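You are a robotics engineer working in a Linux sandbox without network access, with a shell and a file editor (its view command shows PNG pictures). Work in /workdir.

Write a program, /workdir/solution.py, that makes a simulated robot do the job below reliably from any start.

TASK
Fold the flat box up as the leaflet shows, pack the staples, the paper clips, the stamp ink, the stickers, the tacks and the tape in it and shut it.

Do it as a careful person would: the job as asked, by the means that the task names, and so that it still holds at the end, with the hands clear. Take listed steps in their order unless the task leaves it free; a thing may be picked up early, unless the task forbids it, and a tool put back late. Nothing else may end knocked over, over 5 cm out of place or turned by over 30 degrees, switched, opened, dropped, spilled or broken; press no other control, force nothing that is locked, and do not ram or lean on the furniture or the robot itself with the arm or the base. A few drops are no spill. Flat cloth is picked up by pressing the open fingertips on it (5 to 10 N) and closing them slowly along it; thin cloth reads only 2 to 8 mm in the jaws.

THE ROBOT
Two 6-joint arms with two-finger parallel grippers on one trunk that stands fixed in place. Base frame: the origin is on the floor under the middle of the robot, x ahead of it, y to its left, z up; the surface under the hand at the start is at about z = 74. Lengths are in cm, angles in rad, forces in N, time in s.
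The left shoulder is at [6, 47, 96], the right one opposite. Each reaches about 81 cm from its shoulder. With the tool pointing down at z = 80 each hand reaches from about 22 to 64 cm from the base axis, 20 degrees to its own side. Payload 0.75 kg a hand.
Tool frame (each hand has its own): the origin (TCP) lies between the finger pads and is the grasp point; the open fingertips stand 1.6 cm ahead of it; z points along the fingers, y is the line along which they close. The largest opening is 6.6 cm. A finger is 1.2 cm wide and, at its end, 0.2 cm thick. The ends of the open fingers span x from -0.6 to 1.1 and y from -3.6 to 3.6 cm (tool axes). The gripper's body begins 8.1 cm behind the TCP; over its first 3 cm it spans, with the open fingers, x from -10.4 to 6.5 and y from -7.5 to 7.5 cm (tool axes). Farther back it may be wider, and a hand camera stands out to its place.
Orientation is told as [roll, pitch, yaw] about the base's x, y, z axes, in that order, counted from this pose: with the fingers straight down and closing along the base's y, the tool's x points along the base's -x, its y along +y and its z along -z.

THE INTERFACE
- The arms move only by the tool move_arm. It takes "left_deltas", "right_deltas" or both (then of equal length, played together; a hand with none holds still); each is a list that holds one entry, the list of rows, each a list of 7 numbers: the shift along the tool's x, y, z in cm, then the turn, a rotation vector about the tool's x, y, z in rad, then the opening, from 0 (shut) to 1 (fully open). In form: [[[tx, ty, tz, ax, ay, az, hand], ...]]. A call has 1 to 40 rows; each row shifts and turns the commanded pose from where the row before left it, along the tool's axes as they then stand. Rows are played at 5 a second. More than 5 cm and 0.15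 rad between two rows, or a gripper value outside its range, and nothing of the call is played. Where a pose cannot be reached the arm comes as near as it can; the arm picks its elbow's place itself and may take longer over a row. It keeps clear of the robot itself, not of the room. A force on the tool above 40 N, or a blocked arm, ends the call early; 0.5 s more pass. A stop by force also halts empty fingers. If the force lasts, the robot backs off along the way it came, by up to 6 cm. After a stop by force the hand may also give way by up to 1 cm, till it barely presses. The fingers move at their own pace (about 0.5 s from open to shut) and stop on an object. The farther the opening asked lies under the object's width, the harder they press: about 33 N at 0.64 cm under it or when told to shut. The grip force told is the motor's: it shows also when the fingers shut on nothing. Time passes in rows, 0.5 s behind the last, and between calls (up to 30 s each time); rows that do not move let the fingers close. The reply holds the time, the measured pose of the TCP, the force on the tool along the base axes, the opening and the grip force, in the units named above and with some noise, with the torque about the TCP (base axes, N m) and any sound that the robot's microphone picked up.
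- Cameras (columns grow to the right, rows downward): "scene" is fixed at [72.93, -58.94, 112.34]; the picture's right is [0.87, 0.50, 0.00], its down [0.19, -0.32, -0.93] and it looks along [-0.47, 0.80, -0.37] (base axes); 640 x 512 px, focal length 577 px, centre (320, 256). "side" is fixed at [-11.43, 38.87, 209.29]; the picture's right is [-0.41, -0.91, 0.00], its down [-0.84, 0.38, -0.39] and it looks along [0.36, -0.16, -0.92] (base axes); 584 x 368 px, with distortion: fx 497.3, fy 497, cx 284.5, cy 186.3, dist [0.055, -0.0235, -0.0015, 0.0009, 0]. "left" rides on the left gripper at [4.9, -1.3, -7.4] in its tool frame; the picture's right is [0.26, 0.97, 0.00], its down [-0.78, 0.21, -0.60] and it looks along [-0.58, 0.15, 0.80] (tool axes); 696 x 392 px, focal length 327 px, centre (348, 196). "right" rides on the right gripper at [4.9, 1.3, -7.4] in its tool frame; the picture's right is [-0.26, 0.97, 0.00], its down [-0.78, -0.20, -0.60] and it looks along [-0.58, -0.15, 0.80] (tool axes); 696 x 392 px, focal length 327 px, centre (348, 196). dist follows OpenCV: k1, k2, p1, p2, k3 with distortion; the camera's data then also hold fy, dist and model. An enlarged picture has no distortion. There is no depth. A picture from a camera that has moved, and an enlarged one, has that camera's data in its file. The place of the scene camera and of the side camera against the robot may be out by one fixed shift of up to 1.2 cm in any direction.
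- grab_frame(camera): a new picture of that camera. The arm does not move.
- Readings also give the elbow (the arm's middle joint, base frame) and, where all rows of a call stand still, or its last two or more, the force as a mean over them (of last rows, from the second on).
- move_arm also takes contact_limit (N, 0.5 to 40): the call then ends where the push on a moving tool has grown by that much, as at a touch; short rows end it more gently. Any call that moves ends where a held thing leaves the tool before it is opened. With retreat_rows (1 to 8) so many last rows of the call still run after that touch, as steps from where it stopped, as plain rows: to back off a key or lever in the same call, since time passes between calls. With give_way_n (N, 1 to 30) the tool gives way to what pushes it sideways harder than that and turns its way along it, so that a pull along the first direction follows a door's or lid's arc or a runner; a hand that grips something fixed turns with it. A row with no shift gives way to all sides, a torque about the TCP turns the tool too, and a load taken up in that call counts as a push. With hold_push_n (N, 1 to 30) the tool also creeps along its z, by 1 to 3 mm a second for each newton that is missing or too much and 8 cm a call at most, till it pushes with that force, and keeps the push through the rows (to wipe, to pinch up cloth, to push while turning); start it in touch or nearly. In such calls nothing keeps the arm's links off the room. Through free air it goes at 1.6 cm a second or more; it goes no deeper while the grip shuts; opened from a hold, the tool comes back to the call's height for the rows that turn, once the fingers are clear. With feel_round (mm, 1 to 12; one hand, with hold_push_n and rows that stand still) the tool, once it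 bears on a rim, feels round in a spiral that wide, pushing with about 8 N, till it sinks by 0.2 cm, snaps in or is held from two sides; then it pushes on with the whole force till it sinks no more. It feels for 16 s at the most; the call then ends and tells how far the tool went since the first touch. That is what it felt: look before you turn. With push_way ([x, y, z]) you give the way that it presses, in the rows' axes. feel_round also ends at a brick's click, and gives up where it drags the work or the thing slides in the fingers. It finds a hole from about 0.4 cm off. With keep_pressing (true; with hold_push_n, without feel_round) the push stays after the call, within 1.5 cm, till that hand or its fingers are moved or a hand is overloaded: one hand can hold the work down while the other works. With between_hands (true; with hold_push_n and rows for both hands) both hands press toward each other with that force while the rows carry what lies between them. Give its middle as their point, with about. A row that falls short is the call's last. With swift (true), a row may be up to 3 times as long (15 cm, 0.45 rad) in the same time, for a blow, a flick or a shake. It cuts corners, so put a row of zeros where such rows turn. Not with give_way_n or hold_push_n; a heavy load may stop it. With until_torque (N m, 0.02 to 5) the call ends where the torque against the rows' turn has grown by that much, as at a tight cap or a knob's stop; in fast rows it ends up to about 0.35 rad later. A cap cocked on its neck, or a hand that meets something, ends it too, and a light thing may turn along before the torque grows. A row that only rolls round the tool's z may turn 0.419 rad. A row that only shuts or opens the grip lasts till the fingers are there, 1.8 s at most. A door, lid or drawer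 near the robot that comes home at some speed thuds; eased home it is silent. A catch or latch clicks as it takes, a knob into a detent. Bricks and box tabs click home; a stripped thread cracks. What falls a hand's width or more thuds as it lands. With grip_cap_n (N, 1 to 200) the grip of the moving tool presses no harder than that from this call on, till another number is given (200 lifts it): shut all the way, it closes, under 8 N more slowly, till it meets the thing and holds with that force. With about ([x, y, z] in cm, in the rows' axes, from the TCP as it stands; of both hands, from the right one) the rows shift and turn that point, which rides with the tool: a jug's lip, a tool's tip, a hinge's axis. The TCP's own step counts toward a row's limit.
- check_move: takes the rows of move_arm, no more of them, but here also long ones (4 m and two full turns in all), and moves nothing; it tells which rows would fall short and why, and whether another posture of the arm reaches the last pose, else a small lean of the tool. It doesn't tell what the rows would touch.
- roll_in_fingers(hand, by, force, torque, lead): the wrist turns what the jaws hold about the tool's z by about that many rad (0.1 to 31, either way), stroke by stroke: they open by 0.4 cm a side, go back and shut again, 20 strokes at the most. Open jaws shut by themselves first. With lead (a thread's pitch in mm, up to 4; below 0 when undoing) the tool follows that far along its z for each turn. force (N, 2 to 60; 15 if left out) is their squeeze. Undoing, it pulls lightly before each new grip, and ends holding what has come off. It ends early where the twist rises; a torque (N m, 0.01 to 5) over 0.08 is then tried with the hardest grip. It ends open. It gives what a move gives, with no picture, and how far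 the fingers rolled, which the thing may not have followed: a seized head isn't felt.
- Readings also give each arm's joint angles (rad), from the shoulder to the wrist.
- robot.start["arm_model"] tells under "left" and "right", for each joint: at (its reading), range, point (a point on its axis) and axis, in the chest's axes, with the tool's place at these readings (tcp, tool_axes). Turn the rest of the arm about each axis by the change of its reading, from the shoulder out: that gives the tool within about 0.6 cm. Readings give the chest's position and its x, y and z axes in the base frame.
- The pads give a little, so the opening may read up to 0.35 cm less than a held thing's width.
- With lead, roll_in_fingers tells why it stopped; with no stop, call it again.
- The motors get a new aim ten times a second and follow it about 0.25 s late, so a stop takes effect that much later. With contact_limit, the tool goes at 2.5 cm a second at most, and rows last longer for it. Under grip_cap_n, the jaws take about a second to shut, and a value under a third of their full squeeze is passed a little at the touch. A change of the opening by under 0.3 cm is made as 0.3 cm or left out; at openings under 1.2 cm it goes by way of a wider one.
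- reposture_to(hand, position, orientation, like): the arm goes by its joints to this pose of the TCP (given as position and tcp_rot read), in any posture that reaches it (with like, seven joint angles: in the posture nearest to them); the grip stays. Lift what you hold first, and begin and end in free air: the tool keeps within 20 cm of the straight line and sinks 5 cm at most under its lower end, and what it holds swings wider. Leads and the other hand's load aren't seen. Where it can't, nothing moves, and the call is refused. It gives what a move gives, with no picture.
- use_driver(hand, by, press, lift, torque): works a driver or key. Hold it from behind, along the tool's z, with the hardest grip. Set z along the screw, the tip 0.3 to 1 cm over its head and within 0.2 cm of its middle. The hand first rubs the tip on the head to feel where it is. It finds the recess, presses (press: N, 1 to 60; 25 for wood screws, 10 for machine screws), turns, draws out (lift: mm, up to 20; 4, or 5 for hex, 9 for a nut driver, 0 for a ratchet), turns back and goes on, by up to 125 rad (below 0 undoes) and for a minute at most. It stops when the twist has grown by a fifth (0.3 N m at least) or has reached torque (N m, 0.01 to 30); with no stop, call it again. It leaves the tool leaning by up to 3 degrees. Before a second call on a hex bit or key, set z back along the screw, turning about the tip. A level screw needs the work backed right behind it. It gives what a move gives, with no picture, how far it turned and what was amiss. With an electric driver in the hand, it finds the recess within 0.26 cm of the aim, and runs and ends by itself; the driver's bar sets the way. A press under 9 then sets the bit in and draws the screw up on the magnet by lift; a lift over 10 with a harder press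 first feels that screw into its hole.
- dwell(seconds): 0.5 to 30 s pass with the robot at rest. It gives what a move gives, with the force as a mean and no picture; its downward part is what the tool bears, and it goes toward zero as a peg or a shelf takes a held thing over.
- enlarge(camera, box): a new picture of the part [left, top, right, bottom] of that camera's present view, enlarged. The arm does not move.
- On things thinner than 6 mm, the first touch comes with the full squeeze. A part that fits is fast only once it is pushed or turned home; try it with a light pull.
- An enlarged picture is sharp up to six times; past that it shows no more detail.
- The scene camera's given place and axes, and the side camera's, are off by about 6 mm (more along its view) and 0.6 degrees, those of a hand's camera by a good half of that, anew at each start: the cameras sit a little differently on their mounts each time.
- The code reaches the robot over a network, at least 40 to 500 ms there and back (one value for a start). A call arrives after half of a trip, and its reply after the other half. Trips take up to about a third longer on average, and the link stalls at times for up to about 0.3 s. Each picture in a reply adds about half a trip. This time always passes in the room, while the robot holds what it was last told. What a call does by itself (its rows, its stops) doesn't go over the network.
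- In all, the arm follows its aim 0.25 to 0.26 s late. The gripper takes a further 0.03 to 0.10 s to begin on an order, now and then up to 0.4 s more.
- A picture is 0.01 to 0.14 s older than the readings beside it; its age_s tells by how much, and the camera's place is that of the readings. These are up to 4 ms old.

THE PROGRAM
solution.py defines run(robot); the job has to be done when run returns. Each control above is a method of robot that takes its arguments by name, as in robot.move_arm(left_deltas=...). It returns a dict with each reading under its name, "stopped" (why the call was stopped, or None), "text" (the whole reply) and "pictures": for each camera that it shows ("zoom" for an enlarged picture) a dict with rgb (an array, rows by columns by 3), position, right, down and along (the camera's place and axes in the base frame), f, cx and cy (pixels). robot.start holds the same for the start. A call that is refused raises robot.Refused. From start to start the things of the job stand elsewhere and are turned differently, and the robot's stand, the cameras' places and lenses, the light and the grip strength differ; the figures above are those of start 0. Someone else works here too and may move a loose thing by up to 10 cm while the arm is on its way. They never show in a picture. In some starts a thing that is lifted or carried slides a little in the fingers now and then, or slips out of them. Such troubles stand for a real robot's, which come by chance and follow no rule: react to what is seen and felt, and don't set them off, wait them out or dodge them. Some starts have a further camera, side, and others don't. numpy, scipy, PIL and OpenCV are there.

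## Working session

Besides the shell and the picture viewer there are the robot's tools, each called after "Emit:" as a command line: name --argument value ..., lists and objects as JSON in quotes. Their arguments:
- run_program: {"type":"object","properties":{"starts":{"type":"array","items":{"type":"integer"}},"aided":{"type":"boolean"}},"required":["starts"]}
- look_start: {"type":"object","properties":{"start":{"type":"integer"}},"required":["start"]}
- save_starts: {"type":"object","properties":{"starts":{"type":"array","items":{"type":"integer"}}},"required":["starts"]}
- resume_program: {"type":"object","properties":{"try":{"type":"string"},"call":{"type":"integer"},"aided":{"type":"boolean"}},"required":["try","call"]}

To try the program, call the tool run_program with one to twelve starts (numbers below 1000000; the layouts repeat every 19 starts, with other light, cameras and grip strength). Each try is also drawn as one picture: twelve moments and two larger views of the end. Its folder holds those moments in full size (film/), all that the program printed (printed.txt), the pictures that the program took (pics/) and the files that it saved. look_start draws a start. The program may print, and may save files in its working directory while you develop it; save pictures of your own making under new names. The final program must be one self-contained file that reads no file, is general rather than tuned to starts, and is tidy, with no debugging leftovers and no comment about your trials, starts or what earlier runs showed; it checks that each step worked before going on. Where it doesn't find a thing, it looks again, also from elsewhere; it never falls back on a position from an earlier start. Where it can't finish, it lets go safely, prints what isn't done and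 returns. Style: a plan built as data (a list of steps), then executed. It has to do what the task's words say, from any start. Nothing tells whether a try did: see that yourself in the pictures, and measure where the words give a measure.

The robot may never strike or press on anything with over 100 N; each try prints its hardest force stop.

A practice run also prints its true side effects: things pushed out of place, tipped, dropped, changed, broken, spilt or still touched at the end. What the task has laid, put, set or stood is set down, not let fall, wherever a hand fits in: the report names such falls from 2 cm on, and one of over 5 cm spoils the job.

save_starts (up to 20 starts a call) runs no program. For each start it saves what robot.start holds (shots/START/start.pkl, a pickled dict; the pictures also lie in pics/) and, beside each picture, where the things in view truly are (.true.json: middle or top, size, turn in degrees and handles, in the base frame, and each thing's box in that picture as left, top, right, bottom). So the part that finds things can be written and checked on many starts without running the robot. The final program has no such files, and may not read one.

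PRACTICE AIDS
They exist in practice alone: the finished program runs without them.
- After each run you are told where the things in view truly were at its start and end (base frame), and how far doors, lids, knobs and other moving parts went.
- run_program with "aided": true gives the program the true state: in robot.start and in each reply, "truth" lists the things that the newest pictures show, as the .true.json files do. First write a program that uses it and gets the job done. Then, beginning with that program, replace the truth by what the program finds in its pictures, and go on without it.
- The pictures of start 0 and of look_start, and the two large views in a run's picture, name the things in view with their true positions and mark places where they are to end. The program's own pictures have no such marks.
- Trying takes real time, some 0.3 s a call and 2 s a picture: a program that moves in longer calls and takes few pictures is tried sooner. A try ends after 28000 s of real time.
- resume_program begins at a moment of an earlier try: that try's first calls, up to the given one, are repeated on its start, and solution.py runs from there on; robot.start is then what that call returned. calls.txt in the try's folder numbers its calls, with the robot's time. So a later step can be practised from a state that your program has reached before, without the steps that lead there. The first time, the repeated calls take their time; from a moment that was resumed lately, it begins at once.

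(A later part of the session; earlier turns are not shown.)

```bash
cd /workdir && cat src/80_steps.py
```

```text
# ---------------------------------------------------------------- the steps

class Job:
    """The robot and all that is known of the things."""

    def __init__(self, robot):
        self.rig = Rig(robot)
        self.left, self.right, self.room = self.rig.left, self.rig.right, self.rig.room
        self.box, self.views, self.matches, self.goods = None, [], [], {}

    @property
    def above(self):
        return self.box.above if self.box else TABLE + 14

    def other(self, arm):
        return self.right if arm is self.left else self.left

    def let_go(self):
        """Opens the fingers and draws both hands out of the work; a thing that is still held is set down first."""
        for arm in (self.right, self.left):
            arm.push = Arm.push
            try:
                point, axes = forward(arm.side, arm.goal)
                if arm.carrying and arm.reading("opening") > 1.5:
                    with suppress(Trouble):
                        arm.move((np.r_[point[:2], TABLE + 2], axes), contact_limit=8)
                    point = arm.pose()[0]
                arm.carrying = False
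                if point[2] < self.above + 6:
                    arm.grip(max(arm.opening, min(arm.reading("opening") + 2, SPAN)), grip_cap_n=200)
                    arm.move(backed(forward(arm.side, arm.goal), 6))
                arm.park(self.above)
            except Trouble:
                arm.resync()


class Step:
    """Something to get done: what the hands need room for, how it is looked at, when it is done, and one try at it."""

    tries, tried, touched = 4, 0, False

    def needs(self, box):
        return []

    def look(self, job):
        pass


class FindBlank(Step):
    name, tries = "find the flat box", 3

    def done(self, job):
        return job.box is not None

    def attempt(self, job):
        job.views = [overlook(arm, *OVERLOOKS[arm.side][self.tried]) for arm in (job.left, job.right)]
        scene = View(job.rig.robot.grab_frame(camera="scene")["pictures"]["scene"])
        box, fit = max(map(spot_blank, [*job.views, scene]), key=lambda found: found[1])
        if fit < 0.3:
            raise Trouble("the flat box is not in view")
        job.room.leaflet = leaning_board(box.edges()[0][:, 0].max() - 1, box.origin[1] + 6, 0, 25)
        job.right.park()
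        matches = []
        for arm in (job.left, job.right):
            for q in lookouts(arm, box, 6):
                view = look_from(arm, q, box.above)
                rim = lock_on_blank(view, spot_blank(view, box)[0])
                job.views.append(view)
                if len(rim[0]) > 25:
                    matches.append((view, rim))
                    misfits = calibrate(job.rig, box, matches)
            arm.park()
        while len(matches) > 9 and misfits.max() > 1.3:
            del matches[int(misfits.argmax())]
            misfits = calibrate(job.rig, box, matches)
        log('misfits',misfits,[len(m[1][0]) for m in matches])
        if len(matches) < 7 or misfits.max() > 1.5 + 0.4 * self.tried:
            raise Trouble("the pictures of the flat box do not agree")
        job.box, job.matches = box, matches


class FindSurroundings(Step):
    name, tries = "find the leaflet and the tray", 3

    def done(self, job):
        return job.room.table is not None

    def attempt(self, job):
        box, room = job.box, job.room
        foot = room.leaflet[0] + [0, (0, -12, 12)[self.tried], 0]
        places = stations(job.left, [foot + [6, 0, 9]], (34, 42), box.above, list(product(range(-60, 61, 15), (-25, -10), (0,))))
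        places.sort(key=lambda q: forward("left", q)[0][1])
        job.views += [look_from(job.left, places[int(share * len(places))], box.above) for share in (0.05, 0.5, 0.95) if places]
        job.left.park()
        job.views.append(overlook(job.right, *OVERLOOKS["right"][1 + self.tried]))
        job.right.park()
        for view in job.views:
            view.point, view.axes = view.arm.camera(view.joints)
        room.tray, leaflet = find_tray(job.views), find_leaflet(box, job.views)
        if room.tray is None or (leaflet is None and self.tried < self.tries - 1):
            raise Trouble("the tray or the leaflet is not in view")
        room.leaflet = leaflet or room.leaflet
        corners = [room.tray[0] + room.tray[1][:, :2] @ (TRAY_HALF * signs) for signs in product((1, -1), repeat=2)]
        corners += [leaflet[0] + k * 20 * leaflet[1][:, 1] + 12 * X for k in (1, -1) if leaflet]
        room.table, job.views = ConvexHull(np.r_[corners, box.edges()[0]][:, :2]).equations, []


class FeelHeight(Step):
    """Pictures tell poorly how far the fingers are from the table: a few touches settle that."""

    name, tries = "feel how high the box lies", 2
    TOUCHES = (("right", 52, 5), ("right", 62, 40), ("left", 52, 40), ("left", 50, 0), ("left", 28, 0), ("left", 32, -40))

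    def done(self, job):
        return not job.matches

    def attempt(self, job):
        touches = []
        for side, far, lean in self.TOUCHES:
            arm = job.rig.arms[side]
            pose = touch_pose(arm, job.box, far, lean)
            if pose:
                job.other(arm).park()
                touches.append(touch(arm, job.box, pose))
        calibrate(job.rig, job.box, job.matches, touches)
        job.matches = []


class Raise(Step):
    """Creases a flap and leaves it standing."""

    tries = 9
    FLAPS = {  # A place on the crease, the way out, the width; the angle that is enough, and how far it is bent for that.
        "left side": ((-10.15, 0), (-1, 0), 5.35, 83, 154),
        "right side": ((10.15, 0), (1, 0), 5.35, 83, 154),
        "inner wall": ((0, -14.65), (0, -1), 5.15, 10, 40),
        "left lid wing": ((-9.7, 23), (-1, 0), 4.55, 87, 164),
        "right lid wing": ((9.7, 23), (1, 0), 4.55, 87, 164),
        "lid flap": ((0, 30.45), (0, 1), 4.5, 50, 106),
    }

    def __init__(self, flap):
        self.name, self.flap = f"raise the {flap}", flap
        *self.shape, self.enough, self.to = self.FLAPS[flap]

    def angle(self, box):
        return box.bend[self.flap] if box.bend[self.flap] > 12 else 0

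    def needs(self, box):
        return [("left", [Flap(box, *self.shape, sense).key_poses(self.angle(box)) for sense in (1, -1)])]

    def look(self, job):
        inspect(job.left, job.box, [self.flap], [self.flap] * self.touched)

    def done(self, job):
        return job.box.bend[self.flap] >= self.enough

    def attempt(self, job):
        box, arm, angle = job.box, job.left, self.angle(job.box)
        flap = min((Flap(box, *self.shape, sense) for sense in (1, -1)), key=lambda flap: arm.effort(flap.key_poses(angle)))
        hinge, box.creased = flap.hinge.copy(), box.creased | {self.flap}
        flap.name,flap.hinge0=self.flap,hinge.copy() #dev
        arm.begin(flap.key_poses(angle), SPAN, box.above)
        if angle > self.enough - 12:
            self.to += 5
        reached = lever(arm, flap, angle, 0.4) if angle < 30 else fold(arm, flap, angle, 0.4, self.to)
        box.origin = box.at((flap.hinge - hinge) * [1, 1, 0])
        box.bend[self.flap] = max(rest_after(reached or 0), angle)


class MakeWay(Raise):
    """Raises a flap before its turn if the box cannot otherwise be slid to where a later step needs it."""

    def __init__(self, flap, later):
        super().__init__(flap)
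        self.later, self.wanted = later, None

    def look(self, job):
        if self.wanted is None:
            self.wanted = best_places(job.room, job.box, [self.later])[1].max(initial=-1) < 0.8
        if self.wanted:
            super().look(job)

    def needs(self, box):
        return super().needs(box) if self.wanted else []

    def done(self, job):
        return not self.wanted or super().done(job)


class TurnEar(Step):
    def __init__(self, hand, end):
        self.ear, self.side, self.signs = f"{hand} {end} ear", f"{hand} side", (HANDED[hand], -1 if end == "front" else 1)
        self.name = f"turn in the {self.ear}"

    def needs(self, box):
        upright = box.in_state(box.state)
        upright.bend[self.side] = max(upright.bend[self.side], 78)
        return [("left", [ear_path(upright, *self.signs, sense)[::4] for sense in (1, -1)])]

    def look(self, job):
        inspect(job.left, job.box, [self.ear], [self.ear, self.side], 0.45 if self.done(job) else 0.13)

    def done(self, job):
        return job.box.bend[self.ear] > 68

    def attempt(self, job):
        box, arm = job.box, job.left
        sense = min((1, -1), key=lambda k: arm.effort(ear_path(box, *self.signs, k)[::4]))
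        path = ear_path(box, *self.signs, sense)
        arm.begin(path, 4.5, box.above)
        pinch(arm, path[0], 4.5)
        box.creased |= {self.ear}
        arm.move(*path[1:], turn=0.147)
        arm.hold(3)
        arm.move(*[on_ear(box, *self.signs, sense, a, 80) for a in np.linspace(154, 90, 7)[1:]], on_ear(box, *self.signs, sense, 90, 92), turn=0.147)
        arm.grip(3.0)
        box.bend[self.ear] = 86


class RaiseFrontWall(Step):
    """The left hand holds the box down while the right one creases the front wall."""

    name = "raise the front wall"
    PANELS = ["front wall", "wall top", "inner wall"]

    @staticmethod
    def lifts(box):
        return [lift_path(box, u, sense) for u in (-7, -2, 3) for sense in (-1, 1)]

    def needs(self, box):
        return [("left", [[on_floor(box, 0, 3.5, -X)]]), ("right", [path[1::4] for path in self.lifts(box)])]

    def look(self, job):
        inspect(job.left, job.box, ["front wall"], self.PANELS * self.touched, 0.2)

    def done(self, job):
        return job.box.bend["front wall"] > 28

    @staticmethod
    def hold_box(job):
        pose = on_floor(job.box, 0, 3.5, -X)
        job.left.begin([pose], SPAN, job.above)
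        hold_down(job.left, pose, 20)
        job.left.push = Arm.push

    def attempt(self, job):
        box, right = job.box, job.right
        *path, back, off, away = roomiest(right, box, self.lifts(box))
        self.hold_box(job)
        right.begin(path, 0, box.above)
        right.move(path[0])
        right.settle()
        box.creased |= set(self.PANELS)
        right.move(*path[1:3], step=1.5)
        say('under',right,box) #dev
        right.move(*path[3:6], step=1.5)
        say('half',right,box) #dev
        right.move(*path[6:], step=1.5)
        right.hold(2)
        say('up',right,box) #dev
        right.move(back, off, away)
        box.bend["front wall"] = 45
        right.park(box.above)


class CreaseWallTop(Step):
    """The inner wall hangs on two creases, and only the outer one gives by itself: the other one is bent between the fingers."""

    name = "crease the top of the front wall"
    PANELS = ["wall top", "inner wall"]

    @staticmethod
    def key_poses(box, sense):
        (hold,), over, _ = crease_paths(box, sense)
        return [backed(hold, 7.5), hold, over[-1]]

    def needs(self, box):
        return [("left", [self.key_poses(box, sense) for sense in (1, -1)])]

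    def look(self, job):
        inspect(job.left, job.box, ["front wall", "inner wall"], ["front wall", *self.PANELS] * self.touched, 0.2)

    def done(self, job):
        return self.touched and job.box.bend["wall top"] + job.box.bend["inner wall"] > 48

    def attempt(self, job):
        box, arm = job.box, job.left
        sense = min((1, -1), key=lambda k: arm.effort(self.key_poses(box, k)))
        (hold,), over, back = crease_paths(box, sense)
        job.rig.box=box #dev
        arm.begin(self.key_poses(box, sense), 3.0, box.above)
        arm.move(backed(hold[:2], 7.5), hold[:2])
        arm.settle()
        pinch(arm, hold, 3.0)
        say('hold',arm,box) #dev
        arm.insist(over)
        arm.hold(2)
        say('held',arm,box) #dev
        arm.move(*back)
        arm.grip(3.0)
        arm.move(backed(back[-1][:2], 7))
        say('off',arm,box) #dev
        box.bend.update({"front wall": 42, "wall top": 44, "inner wall": 20})


class RollInnerWall(RaiseFrontWall):
    """The left hand holds the box down while the right one rolls the inner wall over the ears; then the left one presses it shut."""

    name = "roll the inner wall over the ears"

    def needs(self, box):
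        return [("left", [[on_floor(box, 0, 3.5, -X)]]), ("right", [roll_path(box)[::5]]), ("left", [wipe_path(box)[1::5]])]

    def done(self, job):
        return job.rig.clicks > 0 and job.box.bend["front wall"] > 75

    def attempt(self, job):
        box, left, right = job.box, job.left, job.right
        roll, wipe = roll_path(box), wipe_path(box)
        job.rig.box=box #dev
        self.hold_box(job)
        right.begin(roll, 0, box.above)
        right.move(roll[0])
        right.settle()
        right.insist(roll[1:], step=1.5)
        left.begin(wipe, wipe[0][2], TABLE + 10)
        say('over',right,box) #dev
        left.move(wipe[0])
        left.settle()
        left.move(*wipe[1:3], step=0.7)
        say('beside',left,box) #dev
        left.insist(wipe[3:5], step=0.4)
        right.move(backed(roll[-1], 8))
        left.insist(wipe[5:], step=0.4)
        left.grip(0)
        say('pinched',left,box) #dev
        right.park(box.above)
        for u, lean in SEATS:
            if job.rig.clicks < 2 and 0.5 < left.reading("opening") < 1.6:
                left.grip(1.5)
                seat_tabs(left, box, u, lean)
        left.grip(4)
        box.bend.update(zip(self.PANELS, (90, 85, 95) if job.rig.clicks else (50, 45, 55)))


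class ClickTabs(Step):
    name = "click the inner wall's tabs home"

    def needs(self, box):
        return [("left", [[astride_front(box, u, -8.35, 0.8, 3, lean) for u, lean in SEATS[:3]]])]

    def look(self, job):
        if self.tried and not self.done(job):
            inspect(job.left, job.box, ["front wall"], ["front wall"])

    def done(self, job):
        return job.rig.clicks >= 2

    def attempt(self, job):
        box, arm, (u, lean) = job.box, job.left, SEATS[self.tried]
        arm.begin([astride_front(box, u, -8.35, 0.8, 0)], 3.5, box.above)
        seat_tabs(arm, box, u, lean)
        arm.grip(3.5)


class Pack(Step):
    """Sets one of the goods in the box; what the left hand cannot reach, the right one first brings nearer."""

    tries = 7

    def __init__(self, good):
        self.name, self.good = f"pack the {good}", good

    def needs(self, box):
        slot = box.at(*GOODS[self.good][2], CARD)
        return [("left", [[backed(pose, 9), pose] for pose in (grasp(slot, box.yaw + turn, 0, 5) for turn in (0, 180))])]

    def others(self, job):
        return [good for good in job.goods.values() if good.name != self.good]

    def spot(self, job, view):
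        """Notes the goods that a picture shows well; tells whether this step's own is among them."""
        seen = {name: spot_good(job.room, job.box, view, name) for name in GOODS}
        job.goods.update({name: found[0] for name, found in seen.items() if found and found[1] > 0.72})
        log('[',seen[self.good] and f'{seen[self.good][1]:.2f}',']',end=' ')
        return seen[self.good] is not None and seen[self.good][1] > 0.72

    def look_at(self, job, place, turn):
        arm = job.left if np.linalg.norm((place - SHOULDER["left"])[:2]) < 59 else job.right
        job.other(arm).park(job.above)
        places = stations(arm, [place], (22, 27) if turn == 0 else (30, 36), job.above)

        def cost(q):
            away, eye = np.abs(q - arm.goal).max(), arm.camera(q - arm.offset)[0]
            return 0.3 * away + 2 * (turn > 0 and away < 0.4) - 3 * unit(eye - place)[2]

        return bool(places) and self.spot(job, look_from(arm, min(places, key=cost), job.above))

    def look(self, job):
        if not self.touched:
            inspect(job.left, job.box, ["base"])
        last = job.goods[self.good].place if self.good in job.goods else job.room.tray[0]
        tray, box = job.room.tray[0], job.box.origin
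        around = [last, last, box, (box + tray) / 2, tray, box + 14 * X, box - 14 * X, tray + 14 * X, tray - 14 * X, tray - 14 * Y, box + 20 * Y]
        for turn, place in enumerate(around):
            if self.look_at(job, place, turn):
                found = job.goods[self.good].place
                if np.linalg.norm(found - place) < 6 or self.look_at(job, found, 0):
                    return
        job.goods.pop(self.good, None)
        raise Trouble(f"the {self.good} cannot be found")

    def done(self, job):
        return job.goods[self.good].inside(job.box)

    def attempt(self, job):
        good, others = job.goods[self.good], self.others(job)
        direct = packing(job.rig, job.box, good, others)
        arm = job.left if direct else job.right
        taking, putting, width = direct or handing(job.rig, job.box, good, others)
        job.other(arm).park(job.above)
        arm.begin([backed(taking, 6), taking], SPAN, job.above)
        arm.move((*backed(taking, 5)[:2], SPAN))
        arm.settle()
        if not self.spot(job, arm.picture()) or np.linalg.norm(job.goods[self.good].place - good.place) > 1.0:
            return
        arm.move(backed((taking[0] + job.goods[self.good].place - good.place, *taking[1:]), 3))
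        take(arm, (taking[0] + job.goods[self.good].place - good.place, *taking[1:]), width)
        job.goods[self.good].place = good.place + (putting[0] - taking[0]) * [1, 1, 0]
        put(arm, putting, width, job.above if direct else TABLE + 8)


class StandLid(Step):
    """The right hand holds the box while the left one lifts the lid by a wing and then carries it over from behind."""

    name, tries = "stand the back wall up with the lid", 3
    SCOOP = ((8, 0, 40), (18, 2, 40), (30, 4, 35), (46, 8, 25), (62, 12, 15), (78, 16, 10), (88, 22, 10), (90, 34, 10))

    @staticmethod
    def holds(box):
        return [[backed(pose, 7), pose] for pose in (on_side(box, -1, -3, 45, sense) for sense in (1, -1))]

    @staticmethod
    def lifts(box):
        return [[on_wing(box, 1, lift, sense) for lift in range(0, 71, 10)] for sense in (1, -1)]

    def scoops(self, box):
        paths = [[behind_lid(box, *state, sense) for state in self.SCOOP] for sense in (1, -1)]
        return [[(path[0][0] + box.axes @ [0, 3.5, 0.3], *path[0][1:]), *path] for path in paths]

    def needs(self, box):
        return [("right", self.holds(box)), ("left", [path[::2] for path in self.lifts(box)]), ("left", [path[::2] for path in self.scoops(box)])]

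    def look(self, job):
        inspect(job.left, job.box, ["lid", "left side"], ["back wall", "lid"] * self.touched)

    def done(self, job):
        return job.box.bend["back wall"] > 35

    def attempt(self, job):
        box, left, right = job.box, job.left, job.right
        hold, box.creased = right.easiest(self.holds(box)), box.creased | {"back wall", "lid"}
        right.begin(hold, 3.5, TABLE + 14)
        right.move((*hold[0][:2], 3.5))
        pinch(right, hold[1], 3.5)
        if box.bend["back wall"] < 15:
            lift = left.easiest(self.lifts(box))
            left.begin([backed(lift[0], 5), *lift], 3.5, TABLE + 12)
            left.move((*backed(lift[0], 5)[:2], 3.5))
            pinch(left, lift[0], 3.5)
            left.move(*lift)
            left.hold(4)
            left.move(*lift[-2:2:-1])
            left.grip(3.5)
            left.move(backed(lift[3][:2], 6))
            say('lifted',left,box) #dev
        scoop = left.easiest(self.scoops(box))
        left.begin(scoop, 0, TABLE + 19)
        left.move(*scoop)
        left.hold(4)
        left.move(*scoop[-2:3:-1])
        left.shift(box.axes @ [0, 4, 4])
        box.bend.update({"back wall": 53, "lid": 14})
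        right.grip(3.5)
        right.move(hold[0][:2])
        right.park(TABLE + 14)


class ShutLid(Step):
    """The left hand brings the lid down while the right one tucks its flap in behind the front wall."""

    name = "shut the lid"
    OVER = ((40, 12), (45, 20), (55, 35), (70, 42), (85, 50), (90, 58), (90, 68))

    def overs(self, box):
        paths = [[astride_lid(box, *state, sense) for state in self.OVER] for sense in (1, -1)]
        return [[(path[0][0] + box.axes @ [0, 9, 0], *path[0][1:]), *path] for path in paths]

    @staticmethod
    def tucks(box):
        return [[from_front(box, place, sense) for place in ((-11, 5), (-9.1, 3.5), (-12.5, 10), (-6.9, 6.4))] for sense in (1, -1)]

    def needs(self, box):
        return [("left", [path[::2] for path in self.overs(box)]), ("right", self.tucks(box))]

    def look(self, job):
        inspect(job.left, job.box, ["lid", "front wall"], ["back wall", "lid"] * self.touched)

    def done(self, job):
        return job.box.bend["back wall"] > 80 and job.box.bend["lid"] > 84

    def attempt(self, job):
        box, left, right = job.box, job.left, job.right
        tucks, overs = self.tucks(box), self.overs(box)
        tuck, over = right.easiest(tucks), left.easiest(overs)
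        front, back = 1 if tuck is tucks[0] else -1, 1 if over is overs[0] else -1
        right.begin(tuck, 0, TABLE + 10)
        right.move(tuck[0])
        right.settle()
        right.move(tuck[1])
        left.begin(over, SPAN, box.above)
        left.move(over[0])
        left.settle()
        left.move(*over[1:])
        right.move(*[from_front(box, place, front) for place in ((-12, 5.5), (-12.5, 10), on_flap(68, 35))])
        right.settle()
        say('ready',right,box) #dev
        right.move(*[from_front(box, on_flap(68, bend), front) for bend in (60, 75, 90, 102, 113)], step=0.5)
        say('in',right,box) #dev
        angles = np.linspace(68, 81, 13)[1:]
        job.rig.together([astride_lid(box, 90, angle + 1, back) for angle in angles],
                         [from_front(box, np.clip(on_flap(angle, 113), [-9, 6.4], [-6.9, 99]), front) for angle in angles])
        say('down',right,box) #dev
        right.move(from_front(box, (-12, 9), front))
        left.move(astride_lid(box, 90, 93, back), step=0.4)
        left.hold(3)
        say('home',left,box) #dev
        left.move(astride_lid(box, 90, 50, back))
        box.bend.update({"back wall": 90, "lid": 90, "lid flap": 87})
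        left.rise(TABLE + 15)
        right.park(TABLE + 12)
        left.hold(5)
```

```bash
cd /workdir && cat src/10_geometry.py src/15_room.py src/20_arm.py
```

```text
import re
from contextlib import suppress
from itertools import product

import cv2
import numpy as np
from scipy.optimize import least_squares
from scipy.spatial import ConvexHull
from scipy.spatial.transform import Rotation

# ---------------------------------------------------------------- geometry

X, Y, Z = np.eye(3)
DOWN = np.diag([-1.0, 1.0, -1.0])


def cos(degrees):
    return np.cos(np.radians(degrees))


def sin(degrees):
    return np.sin(np.radians(degrees))


def unit(v):
    v = np.asarray(v, float)
    return v / np.linalg.norm(v)


def spin(vector):
    """Rotation matrix of a rotation vector."""
    x, y, z = vector
    angle = (x * x + y * y + z * z) ** 0.5
    if angle < 1e-9:
        return np.eye(3)
    k = np.array([[0, -z, y], [z, 0, -x], [-y, x, 0]]) / angle
    return np.eye(3) + np.sin(angle) * k + (1 - np.cos(angle)) * k @ k


def rot(axis, degrees):
    return spin(unit(axis) * np.radians(degrees))


def turn_of(matrix):
    return Rotation.from_matrix(matrix).as_rotvec()


def frame(along, across):
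    """Tool axes with the fingers pointing along one way and closing across another."""
    z = unit(along)
    y = unit(across - z * np.dot(across, z))
    return np.column_stack([np.cross(y, z), y, z])


def climb(score, start, steps, finest):
    """Walks uphill from a start, in ever smaller steps, down to a share of the first ones."""
    here, size = np.array(start, float), 1.0
    best = score(here)
    while size >= finest:
        before = best
        for step in np.diag(steps)[np.flatnonzero(steps)] * size:
            for there in (here + step, here - step):
                value = score(there)
                if value > best:
                    here, best = there, value
                    break
        size *= 1.0 if best > before else 0.5
    return here, best


# ---------------------------------------------------------------- the arms' kinematics

SHOULDER = {"left": np.array([6.0, 47.0, 96.0]), "right": np.array([6.0, -47.0, 96.0])}
HANDED = {"left": -1, "right": 1}
UPPER_ARM, FOREARM, HAND, CROOK = 30.594, 30.0, 19.97, 0.1974
LOWEST = np.array([-3.054, -1.815, 0.035, -3.054, -1.833, -3.054])
HIGHEST = np.array([3.054, 1.222, 3.107, 3.054, 2.199, 3.054])
FLANGE = np.array([[0.0, 0.0, 1.0], [0.0, 1.0, 0.0], [-1.0, 0.0, 0.0]])
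STIFFNESS = np.array([50.0, 300.0, 170.0, 40.0, 100.0, 10.0])
TIP_X, TIP_Z, SPAN = 0.38, 1.55, 6.6


def links(side, q):
    """Tool point, tool axes, elbow and wrist at the joint angles q."""
    s = HANDED[side]
    axes = spin(Z * s * q[0]) @ spin(Y * q[1])
    elbow = SHOULDER[side] + axes @ [6.0, 0.0, 30.0]
    axes = axes @ spin(Y * (q[2] - np.pi / 2))
    wrist = elbow + axes[:, 0] * FOREARM
    axes = axes @ spin(X * s * q[3]) @ spin(Y * q[4]) @ spin(X * s * q[5]) @ FLANGE
    return wrist + HAND * axes[:, 2], axes, elbow, wrist


def forward(side, q):
    return links(side, q)[:2]


def tip_jacobian(side, q, across):
    """How a finger's end, so far off the tool's middle, moves with each joint."""
    def end(angles):
        point, axes = forward(side, angles)
        return point + axes @ [TIP_X, across, TIP_Z]

    return np.column_stack([(end(q + step) - end(q)) / 1e-4 for step in np.eye(6) * 1e-4])


def postures(side, point, axes):
    """Both sets of joint angles that give a tool pose; none where it is too far."""
    s = HANDED[side]
    w = point - HAND * axes[:, 2] - SHOULDER[side]
    far = np.linalg.norm(w)
    if not 5 < far < UPPER_ARM + FOREARM - 0.02:
        return []
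    waist = np.arctan2(w[1], w[0])
    lift = np.arccos(w[2] / far) - np.arccos((UPPER_ARM ** 2 + far ** 2 - FOREARM ** 2) / (2 * UPPER_ARM * far))
    bend = np.pi - np.arccos((UPPER_ARM ** 2 + FOREARM ** 2 - far ** 2) / (2 * UPPER_ARM * FOREARM))
    m = (spin(Z * waist) @ spin(Y * (lift + bend - np.pi / 2))).T @ axes @ FLANGE.T
    pitch = np.arccos(np.clip(m[0, 0], -1, 1))
    return [np.array([s * waist, lift - CROOK, bend + CROOK, s * np.arctan2(k * m[1, 0], -k * m[2, 0]),
                      k * pitch, s * np.arctan2(k * m[0, 1], k * m[0, 2])]) for k in (1, -1)]


def nearest_posture(side, point, axes, like):
    found = postures(side, point, axes)
    return min(found, key=lambda q: np.abs(q - like).sum()) if found else None


def eased_posture(side, point, axes, like):
    """The posture next to the one before; where the wrist is nearly straight, the hand leans aside rather than whirl."""
    q = nearest_posture(side, point, axes, like)
    if q is None or abs(q[4]) > 0.2:
        return q

    def misfit(x):
        there, turned = forward(side, x)
        return np.r_[there - point + (turned - axes)[:, 2] * TIP_Z, turn_of(axes.T @ turned) * [30, 1, 10]]

    x, free = like.copy(), np.eye(6)[[0, 1, 2, 4, 5]]
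    for _ in range(3):
        now = misfit(x)
        slope = np.column_stack([(misfit(x + 1e-4 * way) - now) / 1e-4 for way in free])
        x -= np.linalg.lstsq(slope, now, rcond=1e-4)[0] @ free
    return x if np.linalg.norm(misfit(x)) < 0.04 else q


def within_limits(q, margin=0.0):
    return q is not None and bool(np.all(q > LOWEST + margin) and np.all(q < HIGHEST - margin))


def leeway(side, points, axes):
    """By about how many cm each of many tool poses lies within the arm's reach."""
    w = points - HAND * axes[..., 2] - SHOULDER[side]
    far = np.linalg.norm(w, axis=-1)
    span = np.clip(far, 5, UPPER_ARM + FOREARM - 0.02)
    lift = np.arccos(w[..., 2] / far) - np.arccos((UPPER_ARM ** 2 + span ** 2 - FOREARM ** 2) / (2 * UPPER_ARM * span))
    slope = lift + np.pi / 2 - np.arccos((UPPER_ARM ** 2 + FOREARM ** 2 - span ** 2) / (2 * UPPER_ARM * FOREARM))
    waist = np.arctan2(w[..., 1], w[..., 0])
    forearm = np.stack([np.cos(waist) * np.cos(slope), np.sin(waist) * np.cos(slope), -np.sin(slope)], -1)
    pitch = np.arccos(np.clip((forearm * axes[..., 2]).sum(-1), -1, 1))
    return np.minimum.reduce([(UPPER_ARM + FOREARM - 1 - far) * 0.6, (HIGHEST[1] - 0.1 - lift + CROOK) * 12, (HIGHEST[4] - 0.1 - pitch) * 20])


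def by_tip(point, axes, across=0.0):
    """Tool pose that puts the fingers' end, so far off the middle, at a point."""
    return np.asarray(point, float) - axes @ [TIP_X, across, TIP_Z], axes


def backed(pose, by):
    """A pose drawn back along the fingers."""
    return (pose[0] - by * pose[1][:, 2], *pose[1:])


BODY = np.array([(x, y, z) for z in (-8.1, -12.0)
                 for x, y in ((0, 7.5), (0, -7.5), (6, 0), (4, 4.5), (4, -4.5), (-5, 5), (-5, -5), (-10.4, 0))])


def hull(pose):
    """The outermost points of the hand in a pose (point, axes[, opening])."""
    half = (pose[2] if len(pose) > 2 else SPAN) / 2
    fingers = [(TIP_X, k * (half + out), z) for k in (1, -1) for out, z in ((0.2, TIP_Z), (1.4, -0.8), (2.6, -3.2))]
    return pose[0] + np.r_[fingers, BODY] @ pose[1].T


# ---------------------------------------------------------------- what stands round the box

TABLE = 74.0
BENCH_FRONT, BENCH_UNDERSIDE, BENCH_TOP = 18.4, 78.5, 91.0
LEAFLET_HALF, LEAFLET_HEIGHT = 22.0, 27.0
TRAY_HALF, TRAY_RIM, TRAY_FLOOR, GOODS_TOP = np.array([9.5, 12.5]), 1.2, 0.4, 3.0


class Room:
    """The robot's own bench and shoulders, the leaflet, the tray, and the part of the table that is known to be there."""

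    leaflet = tray = table = None

    def clearance(self, points, tray=True):
        """How far each point is from the nearest of these things."""
        x, z = points[..., 0], points[..., 2]
        gap = np.maximum(x - BENCH_FRONT, np.maximum(z - BENCH_TOP, BENCH_UNDERSIDE - z))
        for shoulder in SHOULDER.values():
            gap = np.minimum(gap, np.maximum(np.hypot(x - shoulder[0], points[..., 1] - shoulder[1]) - 10, z - shoulder[2] - 14))
        if self.leaflet:
            local = (points - self.leaflet[0]) @ self.leaflet[1]
            beside = np.maximum(np.abs(local[..., 1]) - LEAFLET_HALF, z - TABLE - LEAFLET_HEIGHT)
            gap = np.minimum(gap, np.maximum(-local[..., 0], beside))
        if self.tray and tray:
            beside = self.off_tray(points)
            gap = np.minimum(gap, np.minimum(np.maximum(beside, z - TABLE - TRAY_RIM), np.maximum(beside + 2, z - TABLE - GOODS_TOP)))
        return gap

    def off_tray(self, points):
        local = np.abs((points - self.tray[0]) @ self.tray[1][:, :2]) - TRAY_HALF
        return np.maximum(local[..., 0], local[..., 1])

    def support(self, points):
        """How far inside the known part of the table each point lies."""
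        return -(points[..., :2] @ self.table[:, :2].T + self.table[:, 2]).max(-1)

    def in_sight(self, eye, points):
        """Which points the bench does not hide."""
        edge = BENCH_FRONT - 1.9
        share = (edge - points[:, 0]) / np.maximum(eye[0] - points[:, 0], 0.1)
        return (points[:, 0] > edge) | (points[:, 2] + share * (eye[2] - points[:, 2]) < BENCH_UNDERSIDE)


# ---------------------------------------------------------------- moving an arm

PARKED = {"left": np.array([32.0, 40.0, 104.0]), "right": np.array([30.0, -36.0, 100.0])}
DETOURS = ((0.1, 0), (0.2, 0), (0.25, 0.15), (0.4, 0.2), (0.1, -0.2), (0.55, 0.4))


class Trouble(Exception):
    """A step did not work out."""


class Arm:
    """One arm, moved in true coordinates: joint offsets, sag and friction are made up for."""

    push = (np.zeros(3), 0.0)
    squeeze = 200
    white = None
    carrying = False

    def __init__(self, rig, side):
        self.rig, self.side = rig, side
        self.offset = np.zeros(6)
        self.mount = np.zeros(6)
        self.trim = self.sure_trim = np.zeros(6)
        self.way = np.zeros(6)
        self.opening = SPAN
        self.adrift = True
        self.aim = self.read()
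        self.goal = self.joints()
        self.lens, (point, axes) = View(rig.last["pictures"][side]), self.aim
        self.bracket = axes.T @ (self.lens.point - point), axes.T @ self.lens.axes

    def reading(self, name):
        return self.rig.last[f"{self.side}_{name}"]

    def read(self):
        axes = Rotation.from_euler("xyz", self.reading("tcp_rot")).as_matrix() @ DOWN
        return np.array(self.reading("position"), float), axes

    def joints(self):
        return np.delete(np.array(self.reading("joint angles"), float), 2) + self.offset

    def pose(self):
        return forward(self.side, self.joints())

    def lag(self, q, way):
        """How far the joints stay behind their aim, under gravity and friction."""
        point, _, elbow, wrist = links(self.side, q)
        out = [np.hypot(*(p - SHOULDER[self.side])[:2]) for p in (elbow, wrist, point)]
        load = 0.105 * out[0] + 0.08 * out[1] + 0.035 * out[2]
        sag = np.array([0, 2.3 * load, 5, 0, 0, 0])
        friction = np.array([5, 5 + 1.05 * load, 8, 3, 2.5, 5])
        return (way * friction - sag) / 1000 - self.trim

    def strain(self, q):
        """How far beyond their place the joints must aim for a finger to push as it should."""
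        force, across = self.push
        if not np.any(force):
            return np.zeros(6)
        return force @ tip_jacobian(self.side, q, across) / 100 / STIFFNESS

    def aims(self, joint_path, openings):
        """What the controller must aim at (point, axes, opening) to take the arm through these true joint angles."""
        aims = []
        for q, opening in zip(joint_path, openings):
            self.way = np.clip(self.way + (q - self.goal) / 0.002, -1, 1)
            aim = q - self.offset + self.lag(q, self.way) + self.strain(q)
            aims.append((*forward(self.side, np.clip(aim, LOWEST + 0.003, HIGHEST - 0.003)), opening))
            self.goal, self.opening = q, opening
        return aims

    def rows(self, aims):
        """The rows that lead through aims, and for each row the number of the aim that it leads to."""
        rows, numbers = [], []
        for number, (point, axes, opening) in enumerate(aims):
            shift, turn = point - self.aim[0], turn_of(self.aim[1].T @ axes)
            parts = int(max(np.linalg.norm(shift) / 4.9, np.linalg.norm(turn) / 0.148)) + 1
            for part in range(parts):
                now = self.aim[1] @ spin(turn * part / parts)
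                rows.append([*map(float, now.T @ shift / parts), *map(float, turn / parts), float(np.clip(opening / SPAN, 0, 1))])
                numbers.append(number)
            self.aim = point, axes
        return rows, numbers

    def track(self, poses, step, turn, start=None):
        """Joint angles and openings along straight lines through poses (point, axes[, opening])."""
        q, opening = self.goal if start is None else start, self.opening
        point, axes = forward(self.side, q)
        path, openings = [], []
        for pose in poses:
            wide = pose[2] if len(pose) > 2 else opening
            shift, twist = pose[0] - point, turn_of(axes.T @ pose[1])
            parts = int(max(np.linalg.norm(shift) / step, np.linalg.norm(twist) / turn) - 1e-6) + 1
            share = 0.0
            while share < 1 - 1e-6:
                before = q
                for stride in min(1 / parts, 1 - share) * np.array([1, 0.5, 0.25, 0.1]):
                    q = eased_posture(self.side, point + (share + stride) * shift, axes @ spin((share + stride) * twist), before)
                    if q is None or abs(q[3] - before[3]) < 0.22:
                        break
                share += stride
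                if not within_limits(q) or np.abs(q - before).max() > 1.2:
                    raise Trouble(f"the {self.side} hand cannot reach {np.round(pose[0])}")
                path.append(q)
                openings.append(opening + share * (wide - opening))
            point, axes, opening = pose[0], pose[1], wide
        return path, openings

    def play(self, path, openings, **options):
        self.squeeze = options.pop("grip_cap_n", self.squeeze)
        self.rig.play({self: self.aims(path, openings)}, grip_cap_n=self.squeeze, **options)

    def move(self, *poses, step=2.5, turn=0.11, **options):
        self.play(*self.track(poses, step, turn), **options)

    def insist(self, poses, **options):
        """Goes through poses against a load, aiming each time by as much beyond as the hand has stayed behind."""
        beyond = np.zeros(3)
        for pose in poses:
            self.move((pose[0] + beyond, *pose[1:]), **options)
            beyond = np.clip(beyond + 0.8 * (pose[0] - self.pose()[0]), -2, 2)
            say(f'i{np.round(beyond,1)}',self,self.rig.box) #dev

    def swing(self, q, opening=None, **options):
        """Goes to joint angles by the straight way in joint space."""
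        opening = self.opening if opening is None else opening
        path, last = [], forward(self.side, self.goal)
        for share in np.linspace(0, 1, 121)[1:]:
            here = self.goal + share * (q - self.goal)
            point, axes = forward(self.side, here)
            if share == 1 or np.linalg.norm(point - last[0]) > 3.2 or np.linalg.norm(turn_of(last[1].T @ axes)) > 0.105:
                path.append(here)
                last = point, axes
        self.play(path, [opening] * len(path), **options)

    def posture_for(self, poses):
        """The joint angles at the first pose from which all the others can be passed through, or None."""
        found = []
        for q in postures(self.side, *poses[0][:2]):
            try:
                path = self.track(poses, 4.0, 0.2, q)[0]
            except Trouble:
                continue
            if all(within_limits(p, 0.09) for p in path):
                found.append(q)
        return max(found, key=lambda q: q[4]) if found else None

    def effort(self, poses):
        """How far the joints have to turn to begin a path; infinite if it cannot be followed."""
        q = self.posture_for(poses)
        return np.inf if q is None else np.abs(q - self.goal).max() + 10 * (q[4] < 0)

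    def travel(self, q, floor, opening=None):
        """Swings to joint angles above a height, by a higher way where the straight one passes too near something."""
        def margin(route):
            hands = np.array([hull(forward(self.side, a + share * (b - a))) for a, b in zip([self.goal, *route], route)
                              for share in np.linspace(0.1, 0.9, 9)])
            return min(self.rig.room.clearance(hands).min() - 0.5, hands[..., 2].min() - floor + 3)

        self.rise(floor)
        middle, home = (self.goal + q) / 2, postures(self.side, PARKED[self.side], DOWN)[0]
        ways = [middle + change for change in np.array([(0, -lift, tuck, 0, 0, 0) for lift, tuck in DETOURS])]
        routes = [[q], *[[way, q] for way in (*ways, home) if within_limits(way, 0.05)]]
        for stop in max(routes, key=lambda route: min(margin(route), 0)):
            self.swing(stop, opening, grip_cap_n=self.squeeze if opening is None else 200)
        if self.adrift:
            self.rezero()

    def begin(self, poses, opening, floor):
        """Goes over at a safe height to above the first pose of a path."""
        above = [np.r_[poses[0][0][:2], max(floor, poses[0][0][2])], poses[0][1]]
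        q = self.posture_for([above, *poses])
        if q is None:
            raise Trouble(f"the {self.side} hand cannot work at {np.round(poses[0][0])}")
        self.travel(q, floor, opening)

    def easiest(self, paths):
        """Of several paths that do the same, the one that the joints follow best."""
        return min(paths, key=self.effort)

    def park(self, floor=TABLE + 14):
        home = postures(self.side, PARKED[self.side], DOWN)[0]
        if np.abs(home - self.goal).max() > 0.1:
            self.travel(home, floor, SPAN)

    def rise(self, height):
        lack = height - forward(self.side, self.goal)[0][2]
        if lack > 0.5:
            self.shift(Z * lack)

    def shift(self, by, **options):
        point, axes = forward(self.side, self.goal)
        self.move((point + by, axes), **options)

    def grip(self, opening, **options):
        self.play([self.goal], [opening], **options)

    def hold(self, seconds):
        self.rig.note(self.rig.robot.dwell(seconds=seconds))

    def miss(self):
        return self.pose()[0] - forward(self.side, self.goal)[0]

    def settle(self, tolerance=0.12, tries=3):
        """In free air: corrects the aim until the hand is where it should be."""
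        for _ in range(tries):
            wanted = self.goal - self.joints()
            if np.linalg.norm(self.miss()) < tolerance and np.abs(wanted).max() < 0.012:
                break
            self.trim = self.trim - np.clip(wanted, -0.03, 0.03)
            self.sure_trim = self.sure_trim if self.adrift else self.trim
            self.way = np.where(np.abs(wanted) > 0.003, np.sign(wanted), self.way)
            self.play([self.goal], [self.opening])

    def resync(self):
        """After a stop the aim is where the arm has got to."""
        self.goal, self.aim, self.way = self.joints(), self.read(), np.zeros(6)
        self.adrift = True

    def rezero(self):
        """In free air: tells the controller outright where the aim is."""
        turned = Rotation.from_matrix(self.aim[1] @ DOWN).as_euler("xyz")
        self.rig.last = self.rig.robot.reposture_to(hand=self.side, position=self.aim[0].tolist(), orientation=turned.tolist(),
                                                    like=list(self.reading("joint angles")))
        self.adrift, self.trim = False, self.sure_trim

    def picture(self):
        """The hand camera's picture with the joint readings at which it was taken."""
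        view = View(self.rig.robot.grab_frame(camera=self.side)["pictures"][self.side], self.white)
        self.white, view.arm, view.joints = view.white, self, self.joints() - self.offset
        view.point, view.axes = self.camera(view.joints)
        return view

    def camera(self, joints, offset=None, mount=None):
        offset = self.offset if offset is None else offset
        mount = self.mount if mount is None else mount
        point, axes = forward(self.side, joints + offset)
        place, turned = self.bracket
        return point + axes @ (place + mount[:3]), axes @ spin(mount[3:]) @ turned

    def unhidden(self, q, points):
        """Which points neither the open fingers nor the bench hide from the hand's camera."""
        point, axes = forward(self.side, q)
        eye = self.bracket[0]
        rays, free = (points - point) @ axes - eye, self.rig.room.in_sight(point + axes @ eye, points)
        for x in (1.5, -1.0):
            crossing = eye + rays * (x - eye[0]) / np.minimum(rays[:, :1], -1e-3)
            free &= (crossing[:, 2] > 1.9) | (np.abs(crossing[:, 1]) < 3.0)
        return free


class Rig:
    """The robot, its newest readings and its two arms."""

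    def __init__(self, robot):
        self.robot, self.last, self.room, self.clicks = robot, robot.start, Room(), 0
        self.left, self.right = Arm(self, "left"), Arm(self, "right")
        self.arms = {"left": self.left, "right": self.right}

    def note(self, reply):
        self.last = reply
        self.clicks += sum(line.count("click") for line in reply["text"].splitlines() if line.startswith("heard"))

    def play(self, aims, **options):
        """Takes one arm or both through their aims. Card that leaves the jaws is no reason to stop."""
        rows, numbers = zip(*[arm.rows(own) for arm, own in aims.items()])
        count = max(map(len, rows))
        rows = [own + [[0.0] * 6 + [own[-1][6]]] * (count - len(own)) for own in rows]
        for first in range(0, count, 40):
            self.note(self.robot.move_arm(**{f"{arm.side}_deltas": [own[first:first + 40]] for arm, own in zip(aims, rows)}, **options))
            text = self.last["text"]
            if self.last["stopped"] or "out of reach" in text:
                slipped = re.search(r"row (\d+).*left the tool", text)
                if slipped and not any(arm.carrying for arm in aims):
                    row = first + int(slipped[1]) - 1
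                    rest = {arm: [(*arm.aim, arm.opening)] for arm in self.arms.values()}
                    rest.update({arm: aims[arm][own[min(row, len(own) - 1)]:] for arm, own in zip(aims, numbers)})
                    for arm in rest:
                        arm.aim, arm.adrift = arm.read(), True
                    self.play(rest, **options)
                    return
                for arm in self.arms.values() if self.last["stopped"] else aims:
                    arm.resync()
                raise Trouble(f"the {' or '.join(arm.side for arm in aims)} hand was stopped on its way")

    def together(self, left, right):
        """Takes both hands in step through as many closely set poses."""
        self.play({arm: arm.aims(*arm.track(poses, 4.0, 0.14)) for arm, poses in ((self.left, left), (self.right, right))})
```

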